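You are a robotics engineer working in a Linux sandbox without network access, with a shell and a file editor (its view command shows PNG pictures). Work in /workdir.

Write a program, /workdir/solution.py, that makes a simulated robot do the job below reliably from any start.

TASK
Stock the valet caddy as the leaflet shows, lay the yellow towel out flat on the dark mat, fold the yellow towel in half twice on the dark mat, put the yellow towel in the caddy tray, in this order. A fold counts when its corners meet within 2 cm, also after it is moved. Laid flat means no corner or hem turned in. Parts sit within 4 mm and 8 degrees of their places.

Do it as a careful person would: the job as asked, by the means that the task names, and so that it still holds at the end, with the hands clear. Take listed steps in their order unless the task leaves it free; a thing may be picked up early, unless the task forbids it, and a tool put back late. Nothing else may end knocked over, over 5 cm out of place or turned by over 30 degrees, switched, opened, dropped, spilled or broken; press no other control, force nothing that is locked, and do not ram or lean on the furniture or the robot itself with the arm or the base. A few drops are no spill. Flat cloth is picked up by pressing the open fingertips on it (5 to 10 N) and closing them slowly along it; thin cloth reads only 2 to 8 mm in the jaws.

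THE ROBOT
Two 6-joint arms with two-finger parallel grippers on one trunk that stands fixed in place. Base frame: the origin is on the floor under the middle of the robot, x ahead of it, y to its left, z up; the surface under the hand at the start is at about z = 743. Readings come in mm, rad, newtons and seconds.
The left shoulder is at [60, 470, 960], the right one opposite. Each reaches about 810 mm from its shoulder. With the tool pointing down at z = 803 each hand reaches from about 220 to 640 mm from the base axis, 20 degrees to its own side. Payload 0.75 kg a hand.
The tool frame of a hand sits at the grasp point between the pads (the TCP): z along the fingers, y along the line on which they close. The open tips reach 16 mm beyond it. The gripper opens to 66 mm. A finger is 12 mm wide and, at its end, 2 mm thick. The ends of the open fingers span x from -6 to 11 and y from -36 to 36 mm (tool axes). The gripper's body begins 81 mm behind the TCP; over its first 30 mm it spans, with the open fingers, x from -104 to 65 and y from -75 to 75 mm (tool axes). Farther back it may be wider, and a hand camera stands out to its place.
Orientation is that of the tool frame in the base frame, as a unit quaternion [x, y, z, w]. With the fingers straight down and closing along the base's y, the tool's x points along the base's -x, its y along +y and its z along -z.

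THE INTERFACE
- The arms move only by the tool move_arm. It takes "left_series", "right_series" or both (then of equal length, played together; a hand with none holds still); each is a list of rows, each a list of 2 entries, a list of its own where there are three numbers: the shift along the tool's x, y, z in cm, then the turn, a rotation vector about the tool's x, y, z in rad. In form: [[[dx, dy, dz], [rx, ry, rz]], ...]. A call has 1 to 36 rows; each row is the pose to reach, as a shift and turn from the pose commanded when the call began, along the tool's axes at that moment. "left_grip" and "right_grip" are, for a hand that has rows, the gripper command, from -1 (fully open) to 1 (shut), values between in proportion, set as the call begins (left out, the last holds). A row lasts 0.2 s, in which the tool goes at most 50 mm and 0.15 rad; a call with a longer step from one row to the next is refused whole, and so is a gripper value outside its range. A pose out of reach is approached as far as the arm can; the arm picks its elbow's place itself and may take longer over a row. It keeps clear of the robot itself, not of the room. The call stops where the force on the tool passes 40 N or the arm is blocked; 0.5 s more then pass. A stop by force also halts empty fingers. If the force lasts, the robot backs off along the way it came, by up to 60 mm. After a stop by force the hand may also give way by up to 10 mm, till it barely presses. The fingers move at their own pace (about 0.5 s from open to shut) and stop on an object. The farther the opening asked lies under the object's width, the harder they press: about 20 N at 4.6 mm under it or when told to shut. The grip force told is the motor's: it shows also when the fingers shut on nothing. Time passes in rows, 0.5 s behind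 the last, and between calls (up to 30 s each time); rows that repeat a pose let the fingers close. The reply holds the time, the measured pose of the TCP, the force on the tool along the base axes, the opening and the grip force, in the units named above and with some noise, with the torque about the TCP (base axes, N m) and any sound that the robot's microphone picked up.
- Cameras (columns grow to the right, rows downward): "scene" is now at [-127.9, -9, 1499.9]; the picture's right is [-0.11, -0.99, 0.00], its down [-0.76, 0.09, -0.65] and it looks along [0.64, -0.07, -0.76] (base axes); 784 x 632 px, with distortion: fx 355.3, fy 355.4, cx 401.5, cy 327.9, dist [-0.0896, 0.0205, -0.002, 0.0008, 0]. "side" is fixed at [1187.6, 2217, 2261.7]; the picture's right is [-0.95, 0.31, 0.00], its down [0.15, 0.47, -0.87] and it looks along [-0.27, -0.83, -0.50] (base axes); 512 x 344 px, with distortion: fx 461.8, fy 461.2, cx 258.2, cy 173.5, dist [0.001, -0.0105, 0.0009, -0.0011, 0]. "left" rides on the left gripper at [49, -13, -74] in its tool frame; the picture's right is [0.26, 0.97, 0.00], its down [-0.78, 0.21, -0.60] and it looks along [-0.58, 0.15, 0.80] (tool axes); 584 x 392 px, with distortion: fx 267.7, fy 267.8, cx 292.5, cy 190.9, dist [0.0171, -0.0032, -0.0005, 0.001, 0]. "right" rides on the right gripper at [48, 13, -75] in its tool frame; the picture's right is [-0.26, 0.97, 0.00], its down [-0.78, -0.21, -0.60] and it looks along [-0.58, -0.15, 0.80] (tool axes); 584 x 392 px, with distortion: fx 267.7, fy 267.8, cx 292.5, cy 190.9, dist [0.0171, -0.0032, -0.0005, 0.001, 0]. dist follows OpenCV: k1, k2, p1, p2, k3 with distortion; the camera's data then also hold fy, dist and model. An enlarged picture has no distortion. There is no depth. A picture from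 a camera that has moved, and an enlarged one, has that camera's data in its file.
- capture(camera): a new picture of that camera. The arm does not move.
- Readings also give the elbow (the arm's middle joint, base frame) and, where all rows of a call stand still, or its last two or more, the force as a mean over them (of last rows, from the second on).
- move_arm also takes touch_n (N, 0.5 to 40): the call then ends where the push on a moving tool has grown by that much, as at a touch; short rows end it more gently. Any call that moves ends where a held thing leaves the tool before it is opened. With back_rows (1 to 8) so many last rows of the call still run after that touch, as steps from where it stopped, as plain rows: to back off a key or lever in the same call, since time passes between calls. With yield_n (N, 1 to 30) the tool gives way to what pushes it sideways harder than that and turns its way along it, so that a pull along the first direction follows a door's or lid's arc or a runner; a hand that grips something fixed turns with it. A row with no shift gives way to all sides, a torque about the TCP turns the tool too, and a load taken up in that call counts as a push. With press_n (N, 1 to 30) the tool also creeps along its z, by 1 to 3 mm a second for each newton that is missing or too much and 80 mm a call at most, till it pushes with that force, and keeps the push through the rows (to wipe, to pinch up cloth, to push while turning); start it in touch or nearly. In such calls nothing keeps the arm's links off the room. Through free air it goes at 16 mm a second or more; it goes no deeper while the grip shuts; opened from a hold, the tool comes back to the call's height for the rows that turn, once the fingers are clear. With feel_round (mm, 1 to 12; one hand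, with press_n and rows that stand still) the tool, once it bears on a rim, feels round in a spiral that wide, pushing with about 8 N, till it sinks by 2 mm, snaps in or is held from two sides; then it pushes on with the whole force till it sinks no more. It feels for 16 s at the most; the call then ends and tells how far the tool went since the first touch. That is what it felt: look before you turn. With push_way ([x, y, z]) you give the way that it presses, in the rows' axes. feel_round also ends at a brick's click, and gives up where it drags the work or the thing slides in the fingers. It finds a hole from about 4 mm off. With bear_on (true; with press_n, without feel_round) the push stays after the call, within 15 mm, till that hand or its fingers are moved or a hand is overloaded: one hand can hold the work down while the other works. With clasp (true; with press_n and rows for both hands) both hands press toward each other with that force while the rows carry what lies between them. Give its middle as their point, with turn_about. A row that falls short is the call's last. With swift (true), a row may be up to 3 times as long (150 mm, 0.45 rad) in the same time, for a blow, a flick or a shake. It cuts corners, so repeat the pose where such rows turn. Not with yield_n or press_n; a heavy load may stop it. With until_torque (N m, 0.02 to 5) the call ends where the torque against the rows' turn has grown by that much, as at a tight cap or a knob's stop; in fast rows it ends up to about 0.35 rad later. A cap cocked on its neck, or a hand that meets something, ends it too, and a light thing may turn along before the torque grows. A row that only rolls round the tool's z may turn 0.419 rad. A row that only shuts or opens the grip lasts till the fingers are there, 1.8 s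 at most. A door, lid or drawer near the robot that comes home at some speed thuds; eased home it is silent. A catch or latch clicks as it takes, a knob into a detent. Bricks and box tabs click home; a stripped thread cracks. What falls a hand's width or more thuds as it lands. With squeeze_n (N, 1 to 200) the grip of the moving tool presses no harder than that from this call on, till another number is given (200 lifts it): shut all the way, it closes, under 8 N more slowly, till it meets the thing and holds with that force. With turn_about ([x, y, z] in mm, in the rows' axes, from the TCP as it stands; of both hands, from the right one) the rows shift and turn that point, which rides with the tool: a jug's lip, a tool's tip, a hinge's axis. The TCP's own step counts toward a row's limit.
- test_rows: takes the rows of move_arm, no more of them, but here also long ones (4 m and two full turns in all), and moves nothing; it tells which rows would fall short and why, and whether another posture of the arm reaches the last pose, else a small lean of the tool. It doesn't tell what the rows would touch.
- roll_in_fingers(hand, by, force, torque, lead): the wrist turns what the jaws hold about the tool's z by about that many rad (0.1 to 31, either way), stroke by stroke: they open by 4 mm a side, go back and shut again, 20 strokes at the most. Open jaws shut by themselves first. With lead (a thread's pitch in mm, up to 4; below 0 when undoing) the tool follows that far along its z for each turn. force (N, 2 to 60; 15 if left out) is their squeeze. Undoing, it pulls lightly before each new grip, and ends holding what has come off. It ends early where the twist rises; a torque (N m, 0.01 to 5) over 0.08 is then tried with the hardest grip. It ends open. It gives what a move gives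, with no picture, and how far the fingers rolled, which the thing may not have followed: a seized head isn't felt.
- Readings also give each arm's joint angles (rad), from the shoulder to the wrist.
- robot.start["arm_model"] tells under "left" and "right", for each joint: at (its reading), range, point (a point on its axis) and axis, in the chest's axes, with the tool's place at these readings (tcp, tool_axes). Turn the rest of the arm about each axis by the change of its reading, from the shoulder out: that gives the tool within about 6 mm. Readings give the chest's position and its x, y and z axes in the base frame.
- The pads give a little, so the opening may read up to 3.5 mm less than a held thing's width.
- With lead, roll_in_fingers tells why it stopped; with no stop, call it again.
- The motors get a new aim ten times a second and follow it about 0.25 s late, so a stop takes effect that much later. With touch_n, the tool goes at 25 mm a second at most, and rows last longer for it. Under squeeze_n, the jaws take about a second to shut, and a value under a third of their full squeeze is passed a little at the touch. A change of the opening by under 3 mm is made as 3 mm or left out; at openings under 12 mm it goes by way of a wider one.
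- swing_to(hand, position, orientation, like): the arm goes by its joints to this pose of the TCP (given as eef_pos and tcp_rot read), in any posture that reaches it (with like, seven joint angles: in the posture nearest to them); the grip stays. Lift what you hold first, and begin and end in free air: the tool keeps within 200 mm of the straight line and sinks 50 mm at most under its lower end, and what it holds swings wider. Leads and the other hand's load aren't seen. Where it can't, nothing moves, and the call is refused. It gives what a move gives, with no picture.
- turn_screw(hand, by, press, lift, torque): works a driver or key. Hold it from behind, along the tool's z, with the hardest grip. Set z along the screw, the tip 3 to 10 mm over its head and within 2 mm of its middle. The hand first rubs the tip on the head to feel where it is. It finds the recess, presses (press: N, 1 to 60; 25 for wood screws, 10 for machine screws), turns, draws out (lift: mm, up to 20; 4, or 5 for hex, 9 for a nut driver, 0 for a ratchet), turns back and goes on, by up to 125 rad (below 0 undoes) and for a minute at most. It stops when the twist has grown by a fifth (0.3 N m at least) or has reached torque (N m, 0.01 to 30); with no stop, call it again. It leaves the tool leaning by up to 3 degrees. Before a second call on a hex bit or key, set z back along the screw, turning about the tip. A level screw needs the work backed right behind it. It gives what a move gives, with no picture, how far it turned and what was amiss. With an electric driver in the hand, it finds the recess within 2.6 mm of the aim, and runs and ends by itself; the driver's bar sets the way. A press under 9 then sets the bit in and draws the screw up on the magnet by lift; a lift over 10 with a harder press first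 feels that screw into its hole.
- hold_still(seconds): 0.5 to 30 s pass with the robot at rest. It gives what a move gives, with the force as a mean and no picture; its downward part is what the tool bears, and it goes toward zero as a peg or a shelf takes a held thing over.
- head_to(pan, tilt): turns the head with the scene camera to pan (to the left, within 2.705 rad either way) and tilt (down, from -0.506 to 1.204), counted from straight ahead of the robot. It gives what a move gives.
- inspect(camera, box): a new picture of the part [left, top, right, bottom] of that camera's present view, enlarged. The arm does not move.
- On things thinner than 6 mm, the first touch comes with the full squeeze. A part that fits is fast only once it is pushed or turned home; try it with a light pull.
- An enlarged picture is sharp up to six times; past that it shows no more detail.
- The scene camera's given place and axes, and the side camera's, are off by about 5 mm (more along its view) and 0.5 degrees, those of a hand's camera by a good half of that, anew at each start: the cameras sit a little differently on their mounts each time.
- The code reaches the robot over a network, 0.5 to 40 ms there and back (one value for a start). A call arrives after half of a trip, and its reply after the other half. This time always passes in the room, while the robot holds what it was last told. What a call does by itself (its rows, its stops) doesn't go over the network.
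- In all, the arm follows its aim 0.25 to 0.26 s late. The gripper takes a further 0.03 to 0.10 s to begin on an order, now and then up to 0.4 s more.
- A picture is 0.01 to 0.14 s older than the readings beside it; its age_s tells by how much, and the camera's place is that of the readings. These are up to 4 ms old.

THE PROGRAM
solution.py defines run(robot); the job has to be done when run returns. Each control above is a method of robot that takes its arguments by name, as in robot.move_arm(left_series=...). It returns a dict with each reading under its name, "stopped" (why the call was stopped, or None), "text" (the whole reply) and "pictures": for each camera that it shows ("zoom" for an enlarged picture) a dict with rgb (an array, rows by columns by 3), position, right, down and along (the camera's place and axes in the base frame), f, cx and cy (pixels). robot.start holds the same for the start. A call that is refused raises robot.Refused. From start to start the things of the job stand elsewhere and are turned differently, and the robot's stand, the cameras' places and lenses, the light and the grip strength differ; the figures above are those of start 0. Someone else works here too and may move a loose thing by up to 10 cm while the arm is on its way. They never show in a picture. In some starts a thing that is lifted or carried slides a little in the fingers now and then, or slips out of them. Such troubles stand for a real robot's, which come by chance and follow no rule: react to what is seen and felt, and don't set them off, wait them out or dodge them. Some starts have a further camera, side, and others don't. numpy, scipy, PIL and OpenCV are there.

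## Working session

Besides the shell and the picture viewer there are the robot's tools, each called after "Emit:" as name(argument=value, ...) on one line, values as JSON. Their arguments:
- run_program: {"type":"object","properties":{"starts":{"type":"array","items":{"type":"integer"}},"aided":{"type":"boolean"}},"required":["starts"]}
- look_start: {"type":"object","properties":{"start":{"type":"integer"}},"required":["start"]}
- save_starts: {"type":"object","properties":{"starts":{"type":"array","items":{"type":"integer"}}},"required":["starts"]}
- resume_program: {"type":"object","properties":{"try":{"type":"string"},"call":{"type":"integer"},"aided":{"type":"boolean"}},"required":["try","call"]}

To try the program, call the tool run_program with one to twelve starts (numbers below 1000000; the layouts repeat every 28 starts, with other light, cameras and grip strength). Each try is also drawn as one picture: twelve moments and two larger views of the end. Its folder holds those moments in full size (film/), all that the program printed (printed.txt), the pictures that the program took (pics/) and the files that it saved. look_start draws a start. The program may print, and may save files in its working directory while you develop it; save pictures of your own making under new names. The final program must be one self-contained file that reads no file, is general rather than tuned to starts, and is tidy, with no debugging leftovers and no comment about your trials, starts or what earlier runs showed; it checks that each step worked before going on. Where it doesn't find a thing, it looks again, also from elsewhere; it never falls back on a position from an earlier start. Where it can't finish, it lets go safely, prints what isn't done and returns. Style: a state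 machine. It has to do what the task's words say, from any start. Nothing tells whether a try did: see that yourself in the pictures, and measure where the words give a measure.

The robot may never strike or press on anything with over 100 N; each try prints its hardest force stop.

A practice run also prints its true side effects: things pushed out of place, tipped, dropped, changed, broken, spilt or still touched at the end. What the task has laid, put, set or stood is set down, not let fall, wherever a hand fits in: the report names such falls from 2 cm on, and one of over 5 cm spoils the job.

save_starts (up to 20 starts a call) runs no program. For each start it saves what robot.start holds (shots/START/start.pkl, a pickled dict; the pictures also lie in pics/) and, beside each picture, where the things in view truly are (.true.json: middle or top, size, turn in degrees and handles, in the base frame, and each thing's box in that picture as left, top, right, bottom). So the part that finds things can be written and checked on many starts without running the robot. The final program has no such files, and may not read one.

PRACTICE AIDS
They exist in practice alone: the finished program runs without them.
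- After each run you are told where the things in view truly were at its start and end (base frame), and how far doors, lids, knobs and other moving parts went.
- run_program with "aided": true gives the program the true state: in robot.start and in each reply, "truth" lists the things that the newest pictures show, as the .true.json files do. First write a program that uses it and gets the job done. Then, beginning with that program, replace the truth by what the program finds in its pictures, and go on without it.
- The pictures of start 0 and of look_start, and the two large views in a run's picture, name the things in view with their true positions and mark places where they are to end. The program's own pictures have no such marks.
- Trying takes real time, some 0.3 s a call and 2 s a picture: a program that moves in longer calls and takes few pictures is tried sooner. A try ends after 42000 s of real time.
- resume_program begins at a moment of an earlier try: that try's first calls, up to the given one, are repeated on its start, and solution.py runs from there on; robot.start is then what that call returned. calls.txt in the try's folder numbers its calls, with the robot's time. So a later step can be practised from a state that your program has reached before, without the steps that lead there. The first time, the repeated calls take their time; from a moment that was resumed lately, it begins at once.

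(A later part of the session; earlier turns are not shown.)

```bash
cd /workdir; cat src/60_towel.py; diff src_129/70_cloth.py src/70_cloth.py; diff src_129/90_towel_job.py src/90_towel_job.py
```

```text
# ---------------------------------------------------------------- seeing the towel

SIDE = 314.0
FRINGE = 3.0        # the towel's outline shows this far beyond its hems
WHOLE, HALF = SIDE + 2 * FRINGE, SIDE / 2 + 2 * FRINGE
CLOTH_Z = MAT_Z + 1.5
FAR_LEFT, NEAR_LEFT, NEAR_RIGHT, FAR_RIGHT = range(4)
NEAR_HEM, FAR_HEM = (NEAR_LEFT, NEAR_RIGHT), (FAR_LEFT, FAR_RIGHT)


@dataclass
class Corner:
    """A point of the towel's outline, the ways of its two edges, and how little it looks like
    a single square corner lying flat."""
    point: np.ndarray
    ways: np.ndarray
    flaw: float

    @property
    def inward(self):
        return unit(self.ways.sum(0))


def fit_line(points):
    """A point on the line through some points, and its way from the first to the last."""
    middle = points.mean(0)
    way = np.linalg.svd(points - middle, full_matrices=False)[2][0]
    return middle, way * np.sign(way @ (points[-1] - points[0]))


def crossing(first, second):
    (a, u), (b, v) = first, second
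    return a + u * ((b - a) @ across(v)) / (u @ across(v) + 1e-9)


class Outline:
    """The towel from above, pieced together from views, on a grid of 1 mm around a point."""

    def __init__(self, views, around, reach=420):
        self.views = views
        self.low = np.round(around[:2]) - reach
        grid = at(plan_grid(self.low, self.low + 2 * reach, 1.0), CLOTH_Z)
        total, weights = np.zeros(grid.shape[:2] + (2,)), np.zeros(grid.shape[:2])
        for view in views:
            rays = grid - view.origin
            steep = -unit(rays)[..., 2]
            weight = view.sees(grid) * (steep > 0.6) * (400 * steep / length(rays)) ** 6
            layers = np.dstack([likeness(view.rgb, "yellow"), view.rgb[..., 0] / towel_red(view)])
            total += weight[..., None] * view.sample(layers, grid)
            weights += weight
        yellow, self.shade = np.moveaxis(total / (weights[..., None] + 1e-9), -1, 0)
        self.seen = weights > 0
        labels, count = ndimage.label(grown(shrunk(blurred(yellow, 1.0) > 0.5, 2), 4))
        sizes = np.bincount(labels.ravel(), minlength=2)[1:]
        self.mask = ndimage.binary_fill_holes((labels == sizes.argmax() + 1) & (blurred(yellow, 1.0) > 0.5))
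        self.area = float(self.mask.sum())
        self.border = np.zeros((0, 2))
        if self.area > 10 * reach:
            contours = cv2.findContours(self.mask.astype(np.uint8), cv2.RETR_EXTERNAL, cv2.CHAIN_APPROX_NONE)[0]
            points = ndimage.gaussian_filter1d(max(contours, key=len)[:, 0, ::-1].astype(float), 1.5, axis=0, mode="wrap")
            run = np.r_[0, np.cumsum(length(np.diff(points, axis=0)))]
            self.border = self.low + np.stack([np.interp(np.arange(run[-1]), run, c) for c in points.T], -1)

    def value(self, image, points):
        return pick(image, (np.asarray(points)[..., :2] - self.low)[..., ::-1])

    @property
    def middle(self):
        return self.low + np.argwhere(self.mask).mean(0)

    def box(self):
        """The least rectangle around the outline: its frame, turned least, and its size."""
        middle, size, degrees = cv2.minAreaRect(self.border.astype(np.float32))
        quarters = round(degrees / 90)
        return Frame(np.array(middle), math.radians(degrees - 90 * quarters)), np.roll(size, quarters)

    def quad(self):
        """Where the lines of its four edges meet: far left, near left, near right, far right."""
        frame, size = self.box()
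        local, lines = frame.local(self.border) / (size / 2), []
        for axis, sign in ((0, 1), (1, 1), (0, -1), (1, -1)):
            edge = (sign * local[:, axis] > 0.6) & (np.abs(local[:, 1 - axis]) < 0.6)
            if edge.sum() < 20:
                raise Trouble("the towel has no four edges")
            lines.append(fit_line(self.border[edge][np.argsort(local[edge, 1 - axis])]))
        return np.array([crossing(lines[i], lines[(i + 1) % 4]) for i in range(4)])

    def sides(self):
        """The lengths of its left, near, right and far edge."""
        corners = self.quad()
        return length(np.roll(corners, -1, 0) - corners)

    def raggedness(self, numbers=(0, 1, 2, 3), within=math.inf):
        """How far the outline and the lines of its four edges part at the most, within some
        distance of some of its corners."""
        corners = self.quad()
        ideal = np.linspace(corners, np.roll(corners, 1, 0), 160).reshape(-1, 2)
        gaps = length(ideal[:, None] - self.border)
        near = length(np.vstack([ideal, self.border])[:, None] - corners[list(numbers)]).min(1) < within
        return float(np.r_[gaps.min(1), gaps.min(0)][near].max())

    def flaw(self, first, second):
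        """How far the edge between two of its corners is from a whole, straight hem."""
        quad = self.quad()
        return self.raggedness((first, second), SIDE / 2) + abs(length(quad[second] - quad[first]) - WHOLE) / 2

    def hem(self, first, second):
        """Two of its corners, measured each by itself, and the way from the edge between them inward."""
        quad = self.quad()
        along = unit(quad[second] - quad[first])
        inward = across(along) * np.sign((quad.mean(0) - quad[first]) @ across(along))
        corners = [self.corner_near(quad[first], [inward, along]), self.corner_near(quad[second], [inward, -along])]
        if any(corner is None for corner in corners):
            raise Trouble("a corner of the towel is not to be seen")
        return corners, inward

    def corner(self, number):
        """One of its four corners, and the ways out of it across the edge after and before it."""
        quad = self.quad()
        outward = unit(sum(unit(quad[number] - quad[number - step]) for step in (1, 3)))
        return quad[number], heading(bearing(outward) + np.array([0.25, -0.25]) * math.pi)

    def tips(self):
        """Spots on the cloth just within its four outermost points, in the order of its corners."""
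        ways = heading(self.box()[0].yaw + (0.25 + 0.5 * np.arange(4)) * math.pi)
        cloth = self.low + np.argwhere(self.mask)
        return np.array([cloth[length(cloth - point) < 25].mean(0) for point in self.border[(self.border @ ways.T).argmax(0)]])

    def measures(self, sides, under, over, ragged):
        """Whether it is four-sided, with its sides so little under and over some lengths."""
        try:
            excess = self.sides() - sides
        except Trouble:
            return False
        trace('measures', self.quad().mean(0), self.box()[0].yaw, excess, 'rag', self.raggedness(), 'area', self.area / SIDE ** 2)  # dev
        return excess.min() > -under and excess.max() < over and self.raggedness() < ragged

    def cut_off(self):
        """The points of the border beyond which nothing was seen."""
        return self.border[self.value(grown(~self.seen, 6), self.border) > 0.5]

    def edge_points(self):
        """The points of the border at which the towel was seen to end."""
        return self.border[self.value(grown(~self.seen, 4), self.border) < 0.5]

    def corner_near(self, guess, ways):
        """The corner near a guess from which two edges run along these ways; None if it is not seen."""
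        ways = np.array(ways)
        local = (self.edge_points() - guess) @ ways.T
        local = local[length(local) < 100]
        if len(local) < 30:
            return None
        offsets = local - local[local.sum(1).argmin()]
        edges = [(along > 8) & (along < 45) & (out < along) for out, along in (offsets.T, offsets.T[::-1])]
        if min(edge.sum() for edge in edges) < 6:
            return None
        return guess + [np.median(local[edge, axis]) for axis, edge in enumerate(edges)] @ ways

    def corners(self):
        """The outline's points, the most like a flat corner first."""
        border = self.border
        before, after = (unit(np.roll(border, k, 0) - border) for k in (22, -22))
        sharp = (before * after).sum(1) - 2 * (self.value(self.mask, border + 8 * unit(before + after)) < 0.5)
        peaks = np.nonzero((sharp == ndimage.maximum_filter1d(sharp, 41, mode="wrap")) & (sharp > -0.7))[0]
        creases = length(np.dstack(np.gradient(blurred(self.shade, 1.5)))) * shrunk(self.mask, 6)
        found = []
        for peak in peaks:
            lines = [fit_line(border[(peak + sign * np.arange(5, 40)) % len(border)]) for sign in (1, -1)]
            ways = np.array([way for _, way in lines])
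            point = crossing(*lines)
            blunt = length(point - border[peak])
            if blunt > 25:
                point = border[peak]
            sector = point + np.linspace(0, 45, 23)[:, None, None] * unit(np.linspace(*ways, 15))
            crease = np.percentile(self.value(creases, sector), 95)
            unseen = self.value(grown(~self.seen, 6), sector).max()
            parts = [abs(ways[0] @ ways[1]) / 0.25, max(blunt - 2.5, 0) / 3, crease / 0.012, 9 * unseen]
            found.append(Corner(point, ways, float(length(parts))))
            found[-1].parts = parts  # dev
        return sorted(found, key=lambda corner: corner.flaw)

    def seam(self):
        """How dark the darkest line across its middle is, such as a layer makes that lies turned back."""
        shade = blurred(self.shade, 1.0)
        lines = 1 - shade / ndimage.grey_closing(shade, 21).clip(0.1)
        return float(np.percentile(self.value(lines, plan_grid(self.middle - 35, self.middle + 35, 1.0)), 96))

    def is_flat(self):
        """Whether the whole towel shows, with no corner or hem turned in."""
        return self.measures(WHOLE, 18, 10, 12.5) and self.area > 1.007 * SIDE ** 2


def towel_red(view):
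    """The red of the towel where it is well lit."""
    reds = view.rgb[..., 0][likeness(view.rgb, "yellow") > 0.5]
    return float(np.percentile(reds, 70)) if len(reds) > 50 else 200.0


def glance(rig, arm, target):
    """The towel's outline near a point, as one hand sees it from two sides."""
    views = []
    places = arm.viewpoints(at(target, CLOTH_Z), 330, HOVER_Z + 20)
    for place in [place for place in places if hands_apart(place, rig.other(arm).place) > 40][:2]:
        rig.travel(arm, place, height=HOVER_Z + 40, opening=FULL_OPENING, pause=2)
        views.append(rig.look(arm))
    keep('scan', views, around=target)  # dev
    outline = Outline(views, target)
    if len(outline.border) == 0:
        raise Trouble("the towel is not where it was laid")
    return outline


def scan(rig, arms, around, distance=430.0):
    """Looks down on the towel near a point till its whole outline has been seen."""
    views, target, used = [], np.array(around[:2], float), Counter()
    for _ in range(6):
        arm = min(arms, key=lambda arm: length(target - arm.shoulder[:2]))
        places = arm.viewpoints(at(target, CLOTH_Z), distance, HOVER_Z + 40)
        if not places:
            break
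        if rig.other(arm) in arms:
            rig.rest(rig.other(arm))
        key = tuple(np.round(target / 80))
        rig.travel(arm, places[used[key] % len(places)], height=HOVER_Z + 40, opening=FULL_OPENING, pause=2)
        used[key] += 1
        views.append(rig.look(arm))
        outline = Outline(views, around)
        gaps = outline.cut_off()
        if len(gaps) == 0:
            keep('scan', views, around=around)  # dev
            return outline
        farthest = gaps[length(gaps - outline.middle).argmax()]
        target = gaps[length(gaps - farthest) < 120].mean(0)
    keep('scan', views, around=around)  # dev
    raise Trouble("the towel is not to be seen whole")


212,213c212,213
<     the others end, and out till the outline comes along, which tells where it ends itself.
<     Returns the slack that it has gained."""
---
>     the others end, and out till the outline comes along, which tells where it ends itself. Where
>     it is to stand out, it is never drawn in. Returns the slack that it has gained."""
220c220
<             top_seen, under_seen = np.ptp(spots + reaches, axis=0) > 3, np.ptp(reaches, axis=0) > 3
---
>             top_seen, under_seen = np.ptp(spots + reaches, axis=0) > 3, (np.ptp(reaches, axis=0) > 3) | (overhang > 0)
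241c241
< def lead(rig, tracks, yaws=None, tilts=None, speed=130.0, pause=1):
---
> def lead(rig, tracks, yaws=None, tilts=None, leans=None, speed=130.0, pause=1):
243c243
<     their last yaws and tilts, and leaning them further only where their reach asks it."""
---
>     their last yaws, tilts and leans, and leaning them further only where their reach asks it."""
251c251
<         start, tilt = arm.place, (tilts or {}).get(arm, 0.0)
---
>         start, tilt, lean = arm.place, (tilts or {}).get(arm, 0.0), (leans or {}).get(arm, STILL)
256c256
<             place = Place(tip, yaw, tilt * heading(yaw) + (1 - share) * extra).with_tip(tip)
---
>             place = Place(tip, yaw, tilt * heading(yaw) + (1 - share) * extra + share * lean).with_tip(tip)
271c271
<         spot = here.tip[:2] - 12 * way
---
>         spot = here.tip[:2] - 10 * way
338c338
< def laying(end, way, drop, slide, last_height):
---
> def laying(end, way, drop, last_height):
340,346c340,344
<     out flat, while its low edge trails by the slide."""
<     curve = [(0.0, 0.0, 1.0), (0.0, 0.35, 1.0), (0.2, 0.7, 0.85), (0.5, 0.85, 0.68), (0.8, 0.9, 0.41),
<              (0.94, 0.95, 0.21), (1.0, 1.0, 0.0)]
<     track = np.array([at(end - ((1 - a) * drop + (1 - b) * slide) * way, MAT_Z + max(c * drop, last_height))
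<                       for a, b, c in curve])
<     track[0, 2] += 35
<     track[:, 0] = track[:, 0].clip(DECK_X + 62, min(640, 745 + end[1]))
---
>     out flat. It lands at a shallow slope and never gets slack, lest its low hem should curl."""
>     curve = [(drop + 55, drop + 15), (0.79 * drop + 12, 0.91 * drop), (0.46 * drop + 10, 0.68 * drop),
>              (0.19 * drop + 8, 0.4 * drop), (0.06 * drop + 6, 0.21 * drop), (0.0, last_height)]
>     track = np.array([at(end - back * way, MAT_Z + height) for back, height in curve])
>     track[:, 0] = track[:, 0].clip(DECK_X + 52, min(640, 745 + end[1]))
20a21
>         self.drawn = None       # the way along which it was drawn into the tray
52,53c53,55
<         if outline.is_flat() and abs(outline.box()[0].yaw) < 0.2:
<             return State.FOLD_ONCE if self.on_mat(outline) else State.SHIFT
---
>         ready = outline.is_flat() and abs(outline.box()[0].yaw) < 0.2 and self.on_mat(outline)
>         if ready and (self.spreads > 1 or not lipped):
>             return State.FOLD_ONCE
128c130
<         track = laying(end, AHEAD, drop, 70.0, 24.0)
---
>         track = laying(end, AHEAD, drop + 10, 24.0)
164c166
<         track = laying(middle - (SIDE / 2 - 54) * AHEAD, -AHEAD, SIDE - 60, 60.0, 22.0)
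---
>         track = laying(middle - (SIDE / 2 - 52) * AHEAD, -AHEAD, SIDE - 44, 28.0)
172c174
<         lead(rig, abreast(rig, track[1:], width), speed=110)
---
>         lead(rig, abreast(rig, track[1:], width + 4), leans=dict.fromkeys(rig.arms, -0.45 * AHEAD), speed=110)
177,181c179,183
<     def turn_over(self, hem, depth, layers, middle):
<         """Takes a hem with one fingertip of each hand standing so deep within it, on so many
<         layers, and lays the towel out around a middle with that hem on the other side. Returns
<         where the fingertips are to let go."""
<         rig, way, places = self.rig, AHEAD if hem == NEAR_HEM else -AHEAD, {}
---
>     def turn_over(self, hem, depths, middle, last_height, pitch):
>         """Takes a hem with one fingertip of each hand standing so deep within it, the first depth
>         that catches it, and lays the towel out around a middle with that hem on the other side.
>         Returns where the fingertips are to let go."""
>         rig, way, grasps = self.rig, AHEAD if hem == NEAR_HEM else -AHEAD, []
183,190c185,200
<         sweep, grasp = np.sign(depth) * inward, abs(depth)
<         for arm, corner, other in zip(rig.arms, corners, corners[::-1]):
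<             held = corner + (FRINGE + depth) * inward + self.inset * unit(other - corner)
<             places[arm] = scoop_place(arm, held, sweep, self.level_at(held), layers, -arm.side * math.pi / 2)
<         hover(rig, places, SCOOP_OPENING)
<         for arm, place in places.items():
<             scoop(rig, arm, place, sweep)
<             if not has_cloth(arm):
---
>         spots = {arm: corner + FRINGE * inward + self.inset * unit(other - corner)
>                  for arm, corner, other in zip(rig.arms, corners, corners[::-1])}
> 
>         def place(arm, depth):
>             held = spots[arm] + depth * inward
>             return scoop_place(arm, held, np.sign(depth) * inward, self.level_at(held), int(depth > 0), -arm.side * math.pi / 2)
> 
>         hover(rig, {arm: place(arm, depths[0]) for arm in rig.arms}, SCOOP_OPENING)
>         for arm in rig.arms:
>             for depth in depths:
>                 scoop(rig, arm, place(arm, depth), np.sign(depth) * inward)
>                 trace('ERR hem', arm.name, depth, arm.width)  # dev
>                 if has_cloth(arm):
>                     grasps.append(max(depth, FLAP))
>                     break
>             else:
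193,194c203,204
<         track = laying(middle + (SIDE / 2 - grasp) * way, way, SIDE - grasp, 50.0, 10.0)
<         width = hoist(rig, inward, at([EASY_REACH[0], middle[1]], track[0, 2]), wrap(bearing(way) - bearing(inward)))
---
>         track = laying(middle + (SIDE / 2 - min(grasps)) * way, way, SIDE - min(grasps), last_height)
>         width = hoist(rig, inward, at([EASY_REACH[0], middle[1]], track[0, 2] + 15), wrap(bearing(way) - bearing(inward)))
196c206
<             width = stretch(rig, SIDE - self.inset)
---
>             width = stretch(rig, SIDE - self.inset) + 3
198c208,209
<         lead(rig, abreast(rig, track[1:], width), speed=110)
---
>         towel('hang'); trace('ERR tips', rig.left.place.tip, rig.right.place.tip)  # dev
>         lead(rig, abreast(rig, track[1:], width), leans=dict.fromkeys(rig.arms, -pitch * way), speed=110)
207c218,219
<         unroll(self.rig, self.turn_over(NEAR_HEM, HEM_GRASP, 1, self.on_mat_near(EASY_REACH).clip([0, -25], [413, 25])), AHEAD)
---
>         middle = self.on_mat_near(EASY_REACH).clip([0, -25], [413, 25])
>         unroll(self.rig, self.turn_over(NEAR_HEM, [HEM_GRASP], middle, 10.0, 0.0), AHEAD)
213c225,227
<         self.turn_over(FAR_HEM, -8.0, 0, self.on_mat_near(EASY_REACH))
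---
>         middle = self.on_mat_near(EASY_REACH + [12, 0])
>         room = middle[0] - SIDE / 2 - DECK_X
>         self.turn_over(FAR_HEM, [-8.0, HEM_GRASP], middle, 25.0, 0.3 if room > 110 else 0.05)
217,229d230
<     def shift(self):
<         """Draws the flat towel wholly onto the mat."""
<         rig, middle = self.rig, self.towel.box()[0].origin
<         self.left_at = self.on_mat_near(self.mat.origin + 0.8 * (self.on_mat_near(EASY_REACH) - self.mat.origin))
<         stroke = self.left_at - middle
<         arm = min(rig.arms, key=lambda arm: length(middle + 100 * unit(stroke) - arm.shoulder[:2]))
<         places = (pinch_place(arm, middle + ahead * unit(stroke), across(unit(stroke)), CLOTH_Z, arm.azimuth(middle), stroke=stroke)
<                   for ahead in (110, 80, 50, 20))
<         rig.rest(rig.other(arm))
<         with Drag(rig, arm, next(filter(None, places), None), PINCH_OPENING) as drag:
<             drag.to(drag.spot + stroke)
<         return State.FIND_TOWEL
< 
329c330
<              dict.fromkeys(ends, yaw), {left: ASIDE + shy, right: shy}, speed=70, pause=2)
---
>              dict.fromkeys(ends, yaw), {left: ASIDE + shy, right: shy}, {right: -0.6 * way}, speed=70, pause=2)
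347d347
<         if VARIANT(self) % 2: match_edges(rig, rig.right, over_corner(rig.right, corner, outwards, level), outwards, -3.0)  # dev
390c390
<         drop, tilts = STACK_DROP, {arm: place.tilt}
---
>         drop, tilts, self.drawn = STACK_DROP, {arm: place.tilt}, way
411c411,412
<             match_edges(rig, arm, over_corner(arm, corner, outwards, TRAY_Z + 4 * LAYER), outwards, -4.0)
---
>             overhang = np.where(outwards @ self.drawn < -0.5, 5.0, -3.0)
>             match_edges(rig, arm, over_corner(arm, corner, outwards, TRAY_Z + 4 * LAYER), outwards, overhang)
```

```bash
cd /workdir; cat src/20_arm.py; cat src/50_handling.py
```

```text
# ---------------------------------------------------------------- the arms

class Arm:
    """One arm's kinematics, with its calibrated joint offsets and its joints' friction."""

    JOINTS = [0, 1, 3, 4, 5, 6]
    LAG_RISING = np.array([3.0, 10.0, 8.0, 3.0, 2.0, 4.0]) / 1000
    LAG_FALLING = np.array([-3.0, -25.0, -6.0, -3.0, -9.0, -4.0]) / 1000
    LOWEST = np.array([-2.0, -1.2, 0.55, -1.5, 0.2, -2.9])
    HIGHEST = np.array([2.0, 1.05, 2.7, 1.5, 2.1, 2.9])

    def __init__(self, name, start):
        model, chest = start["arm_model"][name], np.array(start["chest position"])
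        self.name = name
        self.side = 1.0 if name == "left" else -1.0
        self.home = np.array(model["at"])[self.JOINTS]
        self.home_axes = unit(np.array(model["axis"])[self.JOINTS])
        self.home_points = np.array(model["point"])[self.JOINTS] + chest
        self.home_tcp = np.array(model["tcp"]) + chest
        self.home_tool = Rotation.from_matrix(np.array(model["tool_axes"]).T).as_matrix()
        self.shoulder = self.home_points[1]
        self.offsets = np.zeros(6)      # true joint angles less the readings
        self.mount = np.zeros(6)        # the camera's shift and turn on its mount
        self.lag = np.zeros(6)          # commanded joint angles less the readings
        self.gains = np.ones(3)         # the camera's white balance
        self.load = None                # the part that the fingers hold
        self.obstacles = []             # the parts that stand by while it handles the towel
        self.read(start)
        self.eye_point = self.eye(View(start["pictures"][name]))[0]

    def read(self, reply):
        rough = np.array(reply[self.name + "_joint angles"])[self.JOINTS]
        self.told_point = np.array(reply[self.name + "_eef_pos"])
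        self.told_axes = Rotation.from_quat(reply[self.name + "_tcp_rot"]).as_matrix()
        self.joints = self.refine(self.told_point, self.told_axes, rough)[0]
        self.width = reply[self.name + "_width"]
        self.force = np.array(reply[self.name + "_contact_force"])

    def forward(self, joints):
        """The TCP, the tool's axes and the Jacobian at these joint angles."""
        turn, shift = np.eye(3), np.zeros(3)
        axes, points = [], []
        for axis, point, angle in zip(self.home_axes, self.home_points, joints - self.home):
            axes.append(turn @ axis)
            points.append(turn @ point + shift)
            turn = turn @ turned(axis * angle)
            shift = points[-1] - turn @ point
        tcp = turn @ self.home_tcp + shift
        jacobian = np.hstack([np.cross(axes, tcp - np.array(points)), axes]).T
        return tcp, turn @ self.home_tool, jacobian

    def refine(self, point, axes, joints):
        for _ in range(20):
            tcp, tool, jacobian = self.forward(joints)
            error = np.r_[point - tcp, turn_of(axes @ tool.T)]
            if length(error[:3]) < 0.05 and length(error[3:]) < 2e-4:
                return joints, True
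            step = np.linalg.lstsq(jacobian, error, rcond=None)[0]
            joints = joints + step * min(1.0, 0.5 / np.abs(step).max())
        return joints, False

    def azimuth(self, point):
        return bearing(point[:2] - self.shoulder[:2])

    def solve(self, place, slack=0.0):
        """The joint readings that truly put the tool at a place; None if it is out of reach."""
        axes = place.axes
        wrist = place.point - length(self.home_tcp - self.home_points[4]) * axes[:, 2]
        if length(wrist - self.shoulder) > length(np.diff(self.home_points[[1, 2, 4]], axis=0)).sum():
            return None
        azimuth = self.azimuth(wrist)
        seed = np.array([-self.side * azimuth, 0.3, 1.3, 0.0, 1.2, self.side * (place.yaw - azimuth)])
        joints, found = self.refine(place.point, axes, seed)
        joints = joints - self.offsets
        within = np.all(joints > self.LOWEST - slack) and np.all(joints < self.HIGHEST + slack)
        return joints if found and within else None

    def reaches(self, *places):
        return all(self.solve(place) is not None for place in places)

    @property
    def place(self):
        """Where the tool truly is."""
        tcp, axes, _ = self.forward(self.joints + self.offsets)
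        lean = unit(axes[:2, 2]) * math.acos(np.clip(-axes[2, 2], -1, 1))
        upright = turned([-lean[1], lean[0], 0.0]) @ axes
        near = self.side * (self.joints[5] + self.joints[3] - self.joints[0])
        return Place(tcp, near + wrap(bearing(-upright[:, 0]) - near), lean)

    def lag_after(self, lag, step):
        """The friction's lag once the joints have been asked to turn by a step."""
        share = np.clip(np.abs(step) / 0.003, 0, 1)
        falling = self.LAG_FALLING.copy()
        falling[1] *= length(self.told_point[:2] - self.shoulder[:2]) / 330
        return lag + share * (np.where(step > 0, self.LAG_RISING, falling) - lag)

    def camera(self, joints, eye, offsets, mount):
        """The true origin and axes of the hand camera; eye is its told place on the tool."""
        tcp, axes, _ = self.forward(joints + offsets)
        return tcp + axes @ (eye[0] + mount[:3]), axes @ turned(mount[3:]) @ eye[1]

    def eye(self, view):
        return self.told_axes.T @ (view.origin - self.told_point), self.told_axes.T @ view.axes

    def finger_outlines(self):
        """For each finger, points in the tool's axes whose hull encloses it."""
        half = self.width / 2
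        shape = np.array([[x, y, z] for z, xs, ys in FINGER_SECTIONS for x in xs for y in ys])
        return [(shape + [0, half, 0]) * [1, side, 1] for side in (1, -1)]

    def leaning(self, point, yaw=None, most=0.7, spare=12.0):
        """The most upright place, leaning away from the shoulder, that reaches a point."""
        way = unit(point[:2] - self.shoulder[:2])
        for angle in np.arange(0.0, most + 0.01, 0.05):
            place = Place(np.array(point, float), bearing(way) if yaw is None else yaw, way * angle)
            if self.reaches(place.shifted(at(way * spare, spare))):
                return place
        raise Trouble(f"the {self.name} hand does not reach {np.round(point)}")

    def aimed(self, target, distance, yaw, lean):
        """The place from which the camera sees a target just beyond the open fingertips."""
        axes = Place(target, yaw, lean).axes
        return Place(target - axes @ (self.eye_point + distance * SIGHT_LINE), yaw, lean)

    def viewpoints(self, target, distance, lowest):
        """Places from which to look down on a target, the best first and each from another side."""
        azimuth, found = self.azimuth(target), []
        for roll in (0.0, 0.8, -0.8, 1.6, -1.6, 2.4, -2.4):
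            for outward in np.arange(0.0, 0.9, 0.1):
                lean = outward * heading(azimuth) - 0.3 * heading(azimuth + roll)
                place = self.aimed(target, distance, azimuth + roll, lean)
                if place.point[2] > lowest and self.reaches(place, self.aimed(target, distance, azimuth + roll, 0.9 * lean)):
                    found.append((outward + 0.05 * abs(place.yaw - self.place.yaw), place))
                    break
        return [place for _, place in sorted(found, key=lambda pair: pair[0])]

    def within_reach(self, place):
        """A place in free air, leaning further out or in if that is needed to reach it."""
        way = unit(place.point[:2] - self.shoulder[:2])
        for angle in sorted(0.05 * np.arange(-10, 29), key=lambda angle: abs(angle - 0.01)):
            leant = replace(place, lean=place.lean + way * angle)
            if self.reaches(leant, leant.shifted(at(way * 8, 0.0))):
                return leant
        raise Trouble(f"the {self.name} hand does not reach {np.round(place.point)}")


FELL_SHORT = "a hand fell short"
SIGHT_LINE = np.array([-0.32, 0.0, 0.947])      # in the tool's axes
# A finger's cross sections in the tool's axes: z, its extent in x, and in y beyond the pad.
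FINGER_SECTIONS = [(17.0, (-5.0, 7.0), (0.0, 3.0)),
                   (-14.0, (-8.0, 15.0), (0.0, 14.0)),
                   (-36.0, (-11.0, 17.0), (0.0, 38.0)),
                   (-70.0, (-16.0, 15.0), (0.0, 36.0))]
# The gripper's body as boxes in the tool's axes: its rail, its motor, its stalk and the camera.
BODY = np.array([[[-25.0, -75.0, -111.0], [42.0, 75.0, -81.0]],
                 [[-28.0, -40.0, -170.0], [28.0, 40.0, -111.0]],
                 [[-104.0, -25.0, -150.0], [-28.0, 25.0, -95.0]],
                 [[35.0, -25.0, -90.0], [65.0, 25.0, -62.0]]])
BODY_POINTS = np.array([point for box in BODY for point in itertools.product(*np.linspace(*box, 6).T)])


def hands_apart(first, second):
    """The gap between the bodies of two hands at their places."""
    points = np.vstack([a.local(b.world(BODY_POINTS)) for a, b in ((first, second), (second, first))])[:, None]
    return float(length(np.maximum(BODY[:, 0] - points, points - BODY[:, 1]).clip(0)).min())


class Rig:
    """The robot's controls in terms of true places."""

    def __init__(self, robot):
        self.robot, self.time = robot, robot.start["time"]
        self.left, self.right = self.arms = [Arm(name, robot.start) for name in ("left", "right")]

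    def other(self, arm):
        return self.right if arm is self.left else self.left

    def _read(self, reply):
        self.time = reply["time"]
        for arm in self.arms:
            arm.read(reply)
        return reply

    def wait(self, seconds):
        self._read(self.robot.hold_still(seconds=seconds))

    @staticmethod
    def _steps(paths, speed):
        """The paths cut into rows, with the same number of rows for each arm."""
        steps = {arm: [] for arm in paths}
        starts = {arm: arm.place for arm in paths}
        for goals in zip(*paths.values()):
            goals = dict(zip(paths, goals))
            count = max(max(length(goal.point - starts[arm].point),
                            330 * length(turn_of(goal.axes @ starts[arm].axes.T)),
                            330 * abs(goal.yaw - starts[arm].yaw))
                        for arm, goal in goals.items()) / (0.2 * speed)
            count = max(1, math.ceil(count))
            for arm, goal in goals.items():
                steps[arm] += [starts[arm].toward(goal, (i + 1) / count) for i in range(count)]
            starts = goals
        return steps

    def _keep_apart(self, ways):
        now = {arm: arm.place for arm in self.arms}
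        least = min(5.0, hands_apart(*now.values()) - 2)
        for places in zip(*ways.values()):
            if hands_apart(*{**now, **dict(zip(ways, places))}.values()) < least:
                raise Trouble("the hands would meet")

    def move(self, paths, speed=200.0, opening=None, pause=0, **options):
        """Takes each arm through its places (mm a second); returns why it stopped, or None."""
        paths = {arm: path if isinstance(path, list) else [path] for arm, path in paths.items()}
        plans, ways = {}, self._steps(paths, speed)
        self._keep_apart(ways)
        for arm, steps in ways.items():
            plans[arm] = [arm.solve(step, slack=0.1) for step in steps + steps[-1:] * pause]
            if any(joints is None for joints in plans[arm]):
                raise Trouble(f"a way is out of the {arm.name} hand's reach")
        first, count = 0, len(next(iter(plans.values())))
        while first < count:
            call = dict(options)
            lags = {}
            for arm, plan in plans.items():
                call[arm.name + "_series"], lags[arm] = self._rows(arm, plan[first:first + 36])
            stopped = self._call(call, plans, opening)
            for arm, lag in lags.items():
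                arm.lag = lag * (0.0 if stopped else 1.0)
            brushed = re.search(r"row (\d+).*left the tool", stopped or "")
            if stopped and (not brushed or any(arm.load for arm in plans)):
                return stopped
            first += max(1, int(brushed[1]) - 1) if brushed else 36     # cloth that slides off is no hindrance
        short = any(length(arm.place.point - path[-1].point) > 25 for arm, path in paths.items())
        return FELL_SHORT if short else None

    @staticmethod
    def _rows(arm, plan):
        """Rows that lead the joints by their friction's lag, and the lag at their end."""
        origin, axes, _ = arm.forward(arm.joints + arm.lag)
        rows, lag, last = [], arm.lag, arm.joints
        shift, turn = np.zeros(3), np.eye(3)
        for joints in plan:
            lag, last = arm.lag_after(lag, joints - last), joints
            tcp, tool, _ = arm.forward(joints + lag)
            step, swing = axes.T @ (tcp - origin) - shift, turn_of(turn.T @ axes.T @ tool)
            share = 1 / max(1.0, length(step) / 49, length(swing) / 0.147)
            shift, turn = shift + share * step, turn @ turned(share * swing)
            rows.append([(shift / 10).tolist(), turn_of(turn).tolist()])
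        return rows, lag

    def _call(self, call, arms, opening):
        if opening is not None:
            for arm in arms:
                call[arm.name + "_grip"] = float(np.clip(1 - 2 * opening / FULL_OPENING, -1, 1))
        try:
            return self._read(self.robot.move_arm(**call))["stopped"]
        except self.robot.Refused as refusal:
            raise Trouble(f"a move was refused: {refusal}") from None

    def allows(self, arm, place):
        """Whether the robot lets a hand go straight to a place, which may be near its own deck."""
        origin, axes, _ = arm.forward(arm.joints + arm.lag)
        joints = arm.solve(place, slack=0.1)
        if joints is None:
            return False
        tcp, tool, _ = arm.forward(joints)
        row = [(axes.T @ (tcp - origin) / 10).tolist(), turn_of(axes.T @ tool).tolist()]
        return "fall short" not in self.robot.test_rows(**{arm.name + "_series": [row]})["text"]

    def stay(self, arms, rows=1, opening=None, **options):
        """Rows that stand still, to work the fingers or to press."""
        call = {arm.name + "_series": [[[0, 0, 0], [0, 0, 0]]] * rows for arm in arms}
        return self._call({**call, **options}, arms, opening)

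    def press(self, shifts, force, rows, opening=None, **options):
        """Presses hands down while each slides by its shift in all but the last two rows."""
        call, shares = {"press_n": force}, np.minimum(np.arange(1, rows + 1) / (rows - 2), 1.0)
        for arm, shift in shifts.items():
            step = at(shift, 0.0) @ arm.told_axes
            call[arm.name + "_series"] = [[(share * step / 10).tolist(), [0, 0, 0]] for share in shares]
        call["push_way"] = unit(sum(-UP @ arm.told_axes for arm in shifts)).tolist()
        return self._call({**call, **options}, list(shifts), opening)

    def go(self, paths, **options):
        """A move that has to reach its end."""
        stopped = self.move(paths, **options)
        if stopped == FELL_SHORT:       # as after pressing, which leaves the command deep under the hand
            stopped = self.move({arm: path[-1] if isinstance(path, list) else path for arm, path in paths.items()}, **options)
        if stopped:
            raise Trouble(f"a move ended early: {stopped}")

    def settle(self, arm, goal, spot=np.zeros(3), within=1.0, tries=3):
        """Corrects sideways until a spot that rides with the tool stands where the goal has it."""
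        for _ in range(tries):
            here = arm.place
            miss = (goal.world(spot) - here.world(spot))[:2]
            trace('  settle', miss, here.point[2] - goal.point[2], length(here.lean - goal.lean) * 1000)  # dev
            if length(miss) < within:
                return
            self.go({arm: here.shifted(at(0.8 * miss, -0.7))}, pause=3)

    def travel(self, arm, goal, height=TRAVEL_Z, **options):
        """Goes up, over and down to a place."""
        here = arm.place
        path = [goal]
        if goal.point[2] < height - 5:
            path.insert(0, arm.within_reach(goal.at_height(height)))
        if here.point[2] < height - 15:
            path.insert(0, arm.within_reach(here.at_height(height)))
        self.go({arm: path}, **options)

    def step_clear(self, arm):
        """Takes a hand a step away from the other, in the best way that is free."""
        there = self.other(arm).place
        steps = [arm.place.shifted(at(90 * way, 25.0)) for way in heading(arm.side * np.linspace(0, math.pi, 7))]
        for step in sorted(steps, key=lambda step: -hands_apart(step, there)):
            with suppress(Trouble):
                if clearance(arm.within_reach(step), arm.width, arm.obstacles) > 5:
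                    return self.go({arm: arm.within_reach(step)})

    def rest(self, arm):
        """Draws a hand back to its own side, out of the other's way."""
        goal = Place(at(arm.shoulder[:2] + [270.0, 0.0], TRAVEL_Z + 40), 0.0)
        if hands_apart(arm.place.at_height(self.other(arm).place.point[2]), self.other(arm).place) < 60:
            self.step_clear(arm)
        if length(arm.place.point - goal.point) > 60:
            self.travel(arm, goal)

    def _true_view(self, arm, picture):
        view = View(picture)
        view.rgb = cv2.transform(view.rgb, np.diag(arm.gains))
        view.joints, view.eye = arm.joints, arm.eye(view)
        view.origin, view.axes = arm.camera(arm.joints, view.eye, arm.offsets, arm.mount)
        return view.behind([arm.place.world(outline) for outline in arm.finger_outlines()])

    def look(self, arm):
        return self._true_view(arm, self.robot.capture(camera=arm.name)["pictures"][arm.name])

    def enlarge(self, arm, view, points, margin=0.0):
        """An enlarged picture of the part of a present view that holds the points."""
        pixels = view.project(points).reshape(-1, 2)
        low = np.clip(pixels.min(0) - margin, 0, view.size - 12)
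        high = np.clip(pixels.max(0) + margin, low + 10, view.size - 1)
        reply = self.robot.inspect(camera=arm.name, box=[int(v) for v in (*low, *high)])
        return self._true_view(arm, reply["pictures"]["zoom"])


# ---------------------------------------------------------------- handling the parts

HOVER_Z = 905.0     # the open fingers clear the bottles


def hand_points(opening):
    """Points on the fingers, the camera and the gripper's body, in the tool's axes."""
    points = []
    for (z0, xs0, ys0), (z1, xs1, ys1) in zip(FINGER_SECTIONS, FINGER_SECTIONS[1:]):
        for share in np.linspace(0, 1, 5):
            xs, ys = (np.add(a, share * np.subtract(b, a)) for a, b in ((xs0, xs1), (ys0, ys1)))
            points += [[x, side * (opening / 2 + y), z0 + share * (z1 - z0)] for side in (1, -1)
                       for x in np.linspace(*xs, 3) for y in np.linspace(*ys, 3)]
    points += [[x, y, -62] for x in (35, 55, 75) for y in (-35, 0, 35)]
    points += [[x, y, -90 if x < -45 else -81] for x in np.linspace(-104, 65, 9) for y in np.linspace(-75, 75, 7)]
    return np.array(points + [[-104, y, z] for y in (-25, 0, 25) for z in (-105, -130, -150)])


def clearance(place, opening, standing):
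    """How far the hand at a place stays from the robot's deck and the standing parts."""
    points, body = place.world(hand_points(opening)), place.world(BODY_POINTS)
    gaps = [np.maximum(body[:, 0] - DECK_X, body[:, 2] - DECK_Z) - 10]
    for shape, foot in standing:
        apart, above = length(points[:, :2] - foot[:2]), points[:, 2] - foot[2]
        gaps += [np.maximum(apart - shape.radius, above - shape.height + shape.cap),
                 np.maximum(apart - shape.top_radius, above - shape.height)]
    return np.concatenate(gaps).min()


@dataclass
class Load:
    """How an upright part sits in the fingers: its foot in the tool's axes, and how far the
    tool leans along its heading."""
    part: Part
    foot: np.ndarray
    pitch: float

    @classmethod
    def planned(cls, part, pitch):
        return cls(part, part.shape.grip * np.array([math.sin(pitch), 0.0, math.cos(pitch)]), pitch)

    @property
    def shape(self):
        return self.part.shape

    @property
    def axis(self):
        return -np.array([math.sin(self.pitch), 0.0, math.cos(self.pitch)])

    @property
    def opening(self):
        return 2 * self.shape.radius + 11

    def place(self, foot, yaw):
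        """The tool's place with the part upright on this foot."""
        place = Place(np.zeros(3), yaw, self.pitch * heading(yaw))
        return place.shifted(foot - place.world(self.foot))


def ranked_grips(arm, loads, foot, standing):
    """Pairs of load and tool place for a part standing on this foot, the best first."""
    found = []
    for load, roll in itertools.product(loads, np.arange(-2.6, 2.61, 0.13)):
        place = load.place(foot, arm.azimuth(foot) + roll)
        gap = clearance(place, load.opening, standing)
        found.append((min(gap, 8) + 0.3 * min(gap, 25) - 20 * abs(load.pitch) - 0.7 * abs(roll), load, place))
    spare = at(10 * heading(arm.azimuth(foot)), 50.0)
    for _, load, place in sorted(found, key=lambda entry: -entry[0]):
        if arm.reaches(place, place.shifted(spare)):
            yield load, place


def best_grip(rig, arm, loads, foot, standing):
    for load, place in itertools.islice(ranked_grips(arm, loads, foot, standing), 0, 200, 2):
        if foot[0] > DECK_X + 90 or rig.allows(arm, place.shifted([-4.0, 0.0, 0.0])):
            trace('  grip gap', clearance(place, load.opening, standing), 'pitch', load.pitch, 'roll', place.yaw - arm.azimuth(foot))  # dev
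            return load, place
    raise Trouble(f"the {arm.name} hand does not reach {np.round(foot)}")


def grips(part):
    return [Load.planned(part, pitch) for pitch in (0.0, 0.12, -0.12, 0.25, -0.25, 0.4, -0.4)]


def measure_held(view, tool, load, play):
    """The load as the hand's picture shows it, however far it has slid along its axis and
    within some play across it; None if the part's edges do not show."""
    def changed(values, slide):
        foot = load.foot - (slide + values[3]) * load.axis + [values[0], values[2], 0.0]
        return replace(load, foot=foot, pitch=load.pitch + (values[0] - values[1]) / load.shape.height)

    def edges(moved):
        return part_edges(load.shape, tool.world(moved.foot), tool.axes @ moved.axis, view.origin)

    spans = [play, 2.5, play / 3, 3.5]
    fits = [(*fit_edges(view, lambda values: edges(changed(values, slide)), spans, load.part.colour), slide)
            for slide in (0, 6, -6, 12, 18, 24, 30, 36)]
    values, contrast, slide = max(fits, key=lambda fit: fit[1] * (1 - 0.005 * abs(fit[2])))
    trace('  held', values, slide, contrast)  # dev
    return replace(changed(values, slide), pitch=load.pitch) if contrast > 0.2 else None


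def felt_load(arm):
    """The load as the fingers' opening tells it: as it was, slid down to its cap, or gone."""
    load, shape = arm.load, arm.load.shape
    if abs(arm.width - 2 * shape.radius) < 7:
        return load
    if abs(arm.width - 2 * shape.top_radius) < 6:
        slide = max(shape.height - shape.cap + load.foot @ load.axis, 0.0)
        return replace(load, foot=load.foot - slide * load.axis)
    return None


def feel_load(arm):
    arm.load = felt_load(arm)
    if arm.load is None:
        raise Trouble("a part is not in the fingers")


def check_load(rig, arm, play=1.2):
    """Makes sure that the part is still in the fingers, and takes in how it sits there."""
    feel_load(arm)
    view = rig.look(arm)
    keep('held', view, tool=arm.place, load=(arm.load.foot, arm.load.pitch, arm.load.shape.height), part=arm.load.part.name)  # dev
    arm.load = measure_held(view, arm.place, arm.load, play) or arm.load
    return view


def pick_up(rig, arm, part, foot, loads, standing):
    """Takes an upright part, after a close look for it, and lifts it a little."""
    for _ in range(3):
        load, place = best_grip(rig, arm, loads, foot, standing)
        hover = arm.within_reach(place.at_height(HOVER_Z))
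        rig.travel(arm, hover, height=HOVER_Z + 30, opening=load.opening, pause=2)
        view = rig.look(arm)
        xy, sure = find_parts([view], [part], foot[:2] - 110, foot[:2] + 110)[part]
        keep('hover', view, part=part.name, foot=foot)  # dev
        least = 0.18 if length(xy - foot[:2]) < 10 else 0.35
        seen = measure_standing(view, part, at(xy, foot[2])) if sure > least else None
        trace(part.colour, 'seen', sure, xy - foot[:2], None if seen is None else seen - foot)  # dev
        if seen is None:
            break
        moved, foot = length(seen - foot), seen
        if moved < 15:
            return grasp(rig, arm, load, foot, place.yaw)
    raise Trouble(f"the {part.name} is not where it was")


def grasp(rig, arm, load, foot, yaw):
    place = load.place(foot, yaw)
    above = place.at_height(foot[2] + load.shape.height + TIP + 10)
    rig.go({arm: above}, speed=80, pause=3)
    rig.settle(arm, above, within=2.0)
    if rig.move({arm: place}, touch_n=14, pause=2) and arm.place.point[2] > place.point[2] + 8:
        rig.go({arm: above}, speed=80)
        raise Trouble("the fingers met something on the way down")
    rig.settle(arm, place, within=2.0, tries=2)
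    rig.stay([arm], 3, opening=0.0)
    up = UP @ arm.place.axes
    arm.load = Load(load.part, arm.place.local(foot) * [1, 0, 1], math.atan2(-up[0], -up[2]))
    trace('  shut', arm.width, arm.place.local(foot), up * 1000)  # dev
    rig.move({arm: arm.load.place(foot + 25 * UP, yaw)}, speed=80, pause=1)
    check_load(rig, arm, play=4.0)


def carry(rig, arm, foot, yaw, standing, lowest=BENCH_Z + 25):
    """Brings the held part's foot to a point, as low as the standing parts allow."""
    load, here = arm.load, arm.place
    start = here.world(load.foot)
    shares = np.linspace(0, 1, 40)
    track = start + shares[:, None] * (foot - start)
    level = max(lowest, start[2], foot[2])
    for level in np.arange(level, BENCH_Z + 165, 15):
        places = [load.place(at(point, level), here.yaw + share * (yaw - here.yaw))
                  for point, share in zip(track, shares)]
        if (all(clearance(place, arm.width, standing) > 25 for place in places)
                and np.all(track[:, 0] > DECK_X + load.shape.radius + 20)
                and all(level > other[2] + shape.height + 22
                        or length(track[:, :2] - other[:2]).min() > shape.radius + load.shape.radius + 25
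                        for shape, other in standing)):
            break
    path = [arm.within_reach(load.place(at(start, level), here.yaw)),
            arm.within_reach(load.place(at(foot, level), yaw)), load.place(foot, yaw)]
    trace('  carry at', level)  # dev
    for goal, speed in zip(path, (100, 180, 80)):
        goal = goal.shifted(goal.axes @ (load.foot - arm.load.foot))
        if length(goal.point - arm.place.point) > 6:
            stopped = rig.move({arm: goal}, speed=speed, pause=2)
            feel_load(arm)
            if stopped:
                raise Trouble(f"a carry ended early: {stopped}")


def release(rig, arm):
    """Opens a little and draws the fingers straight up off the part."""
    load, arm.load = arm.load, None
    rig.stay([arm], 3, opening=load.opening - 2)
    here = arm.place
    rise = here.world(load.foot)[2] + load.shape.height + TIP + 15 - here.point[2]
    rig.go({arm: here.shifted(0.4 * rise * UP)}, speed=50)
    rig.go({arm: arm.within_reach(here.shifted(rise * UP))}, speed=100)
    rig.go({arm: arm.within_reach(here.at_height(HOVER_Z + 30))})


def set_down(rig, arm, spot, standing):
    """Stands the held part on a spot and lets go; returns its foot."""
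    yaw = best_grip(rig, arm, [arm.load], spot, standing)[1].yaw
    carry(rig, arm, spot + 30 * UP, yaw, standing)
    check_load(rig, arm)
    rig.go({arm: arm.load.place(spot + 10 * UP, yaw)}, speed=50, pause=1)
    for _ in range(3):
        rig.move({arm: arm.load.place(spot - 3 * UP, yaw)}, touch_n=12, pause=2)
        foot = arm.place.world(arm.load.foot)
        trace('  set', foot - spot, arm.force)  # dev
        if foot[2] < spot[2] + 3:
            break
    release(rig, arm)
    return at(foot, spot[2])


def sink_into(rig, arm, hole, yaw):
    """Lowers the held part into a hole; tells whether it went in and down to the bottom."""
    load, rim = arm.load, at(hole, BLOCK_Z)
    for height in (12, 6):
        rig.go({arm: load.place(rim + height * UP, yaw)}, speed=40, pause=3)
    rig.settle(arm, load.place(rim + 6 * UP, yaw), load.foot, within=0.8, tries=4)
    here = arm.place
    stopped = rig.move({arm: here.shifted(rim - 9 * UP - here.world(load.foot))}, touch_n=14, pause=2)
    trace('  enter', bool(stopped), arm.place.world(load.foot) - rim, arm.force)  # dev
    if arm.place.world(load.foot)[2] > BLOCK_Z - 4.5:
        return False
    for _ in range(3):
        stopped = rig.move({arm: load.place(at(hole, HOLE_Z), yaw)}, touch_n=14, pause=2)
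        trace('  sink', bool(stopped), arm.place.world(load.foot) - rim, arm.force)  # dev
        if arm.place.world(load.foot)[2] < HOLE_Z + 6:
            break
    return arm.place.world(load.foot)[2] < HOLE_Z + 14
```

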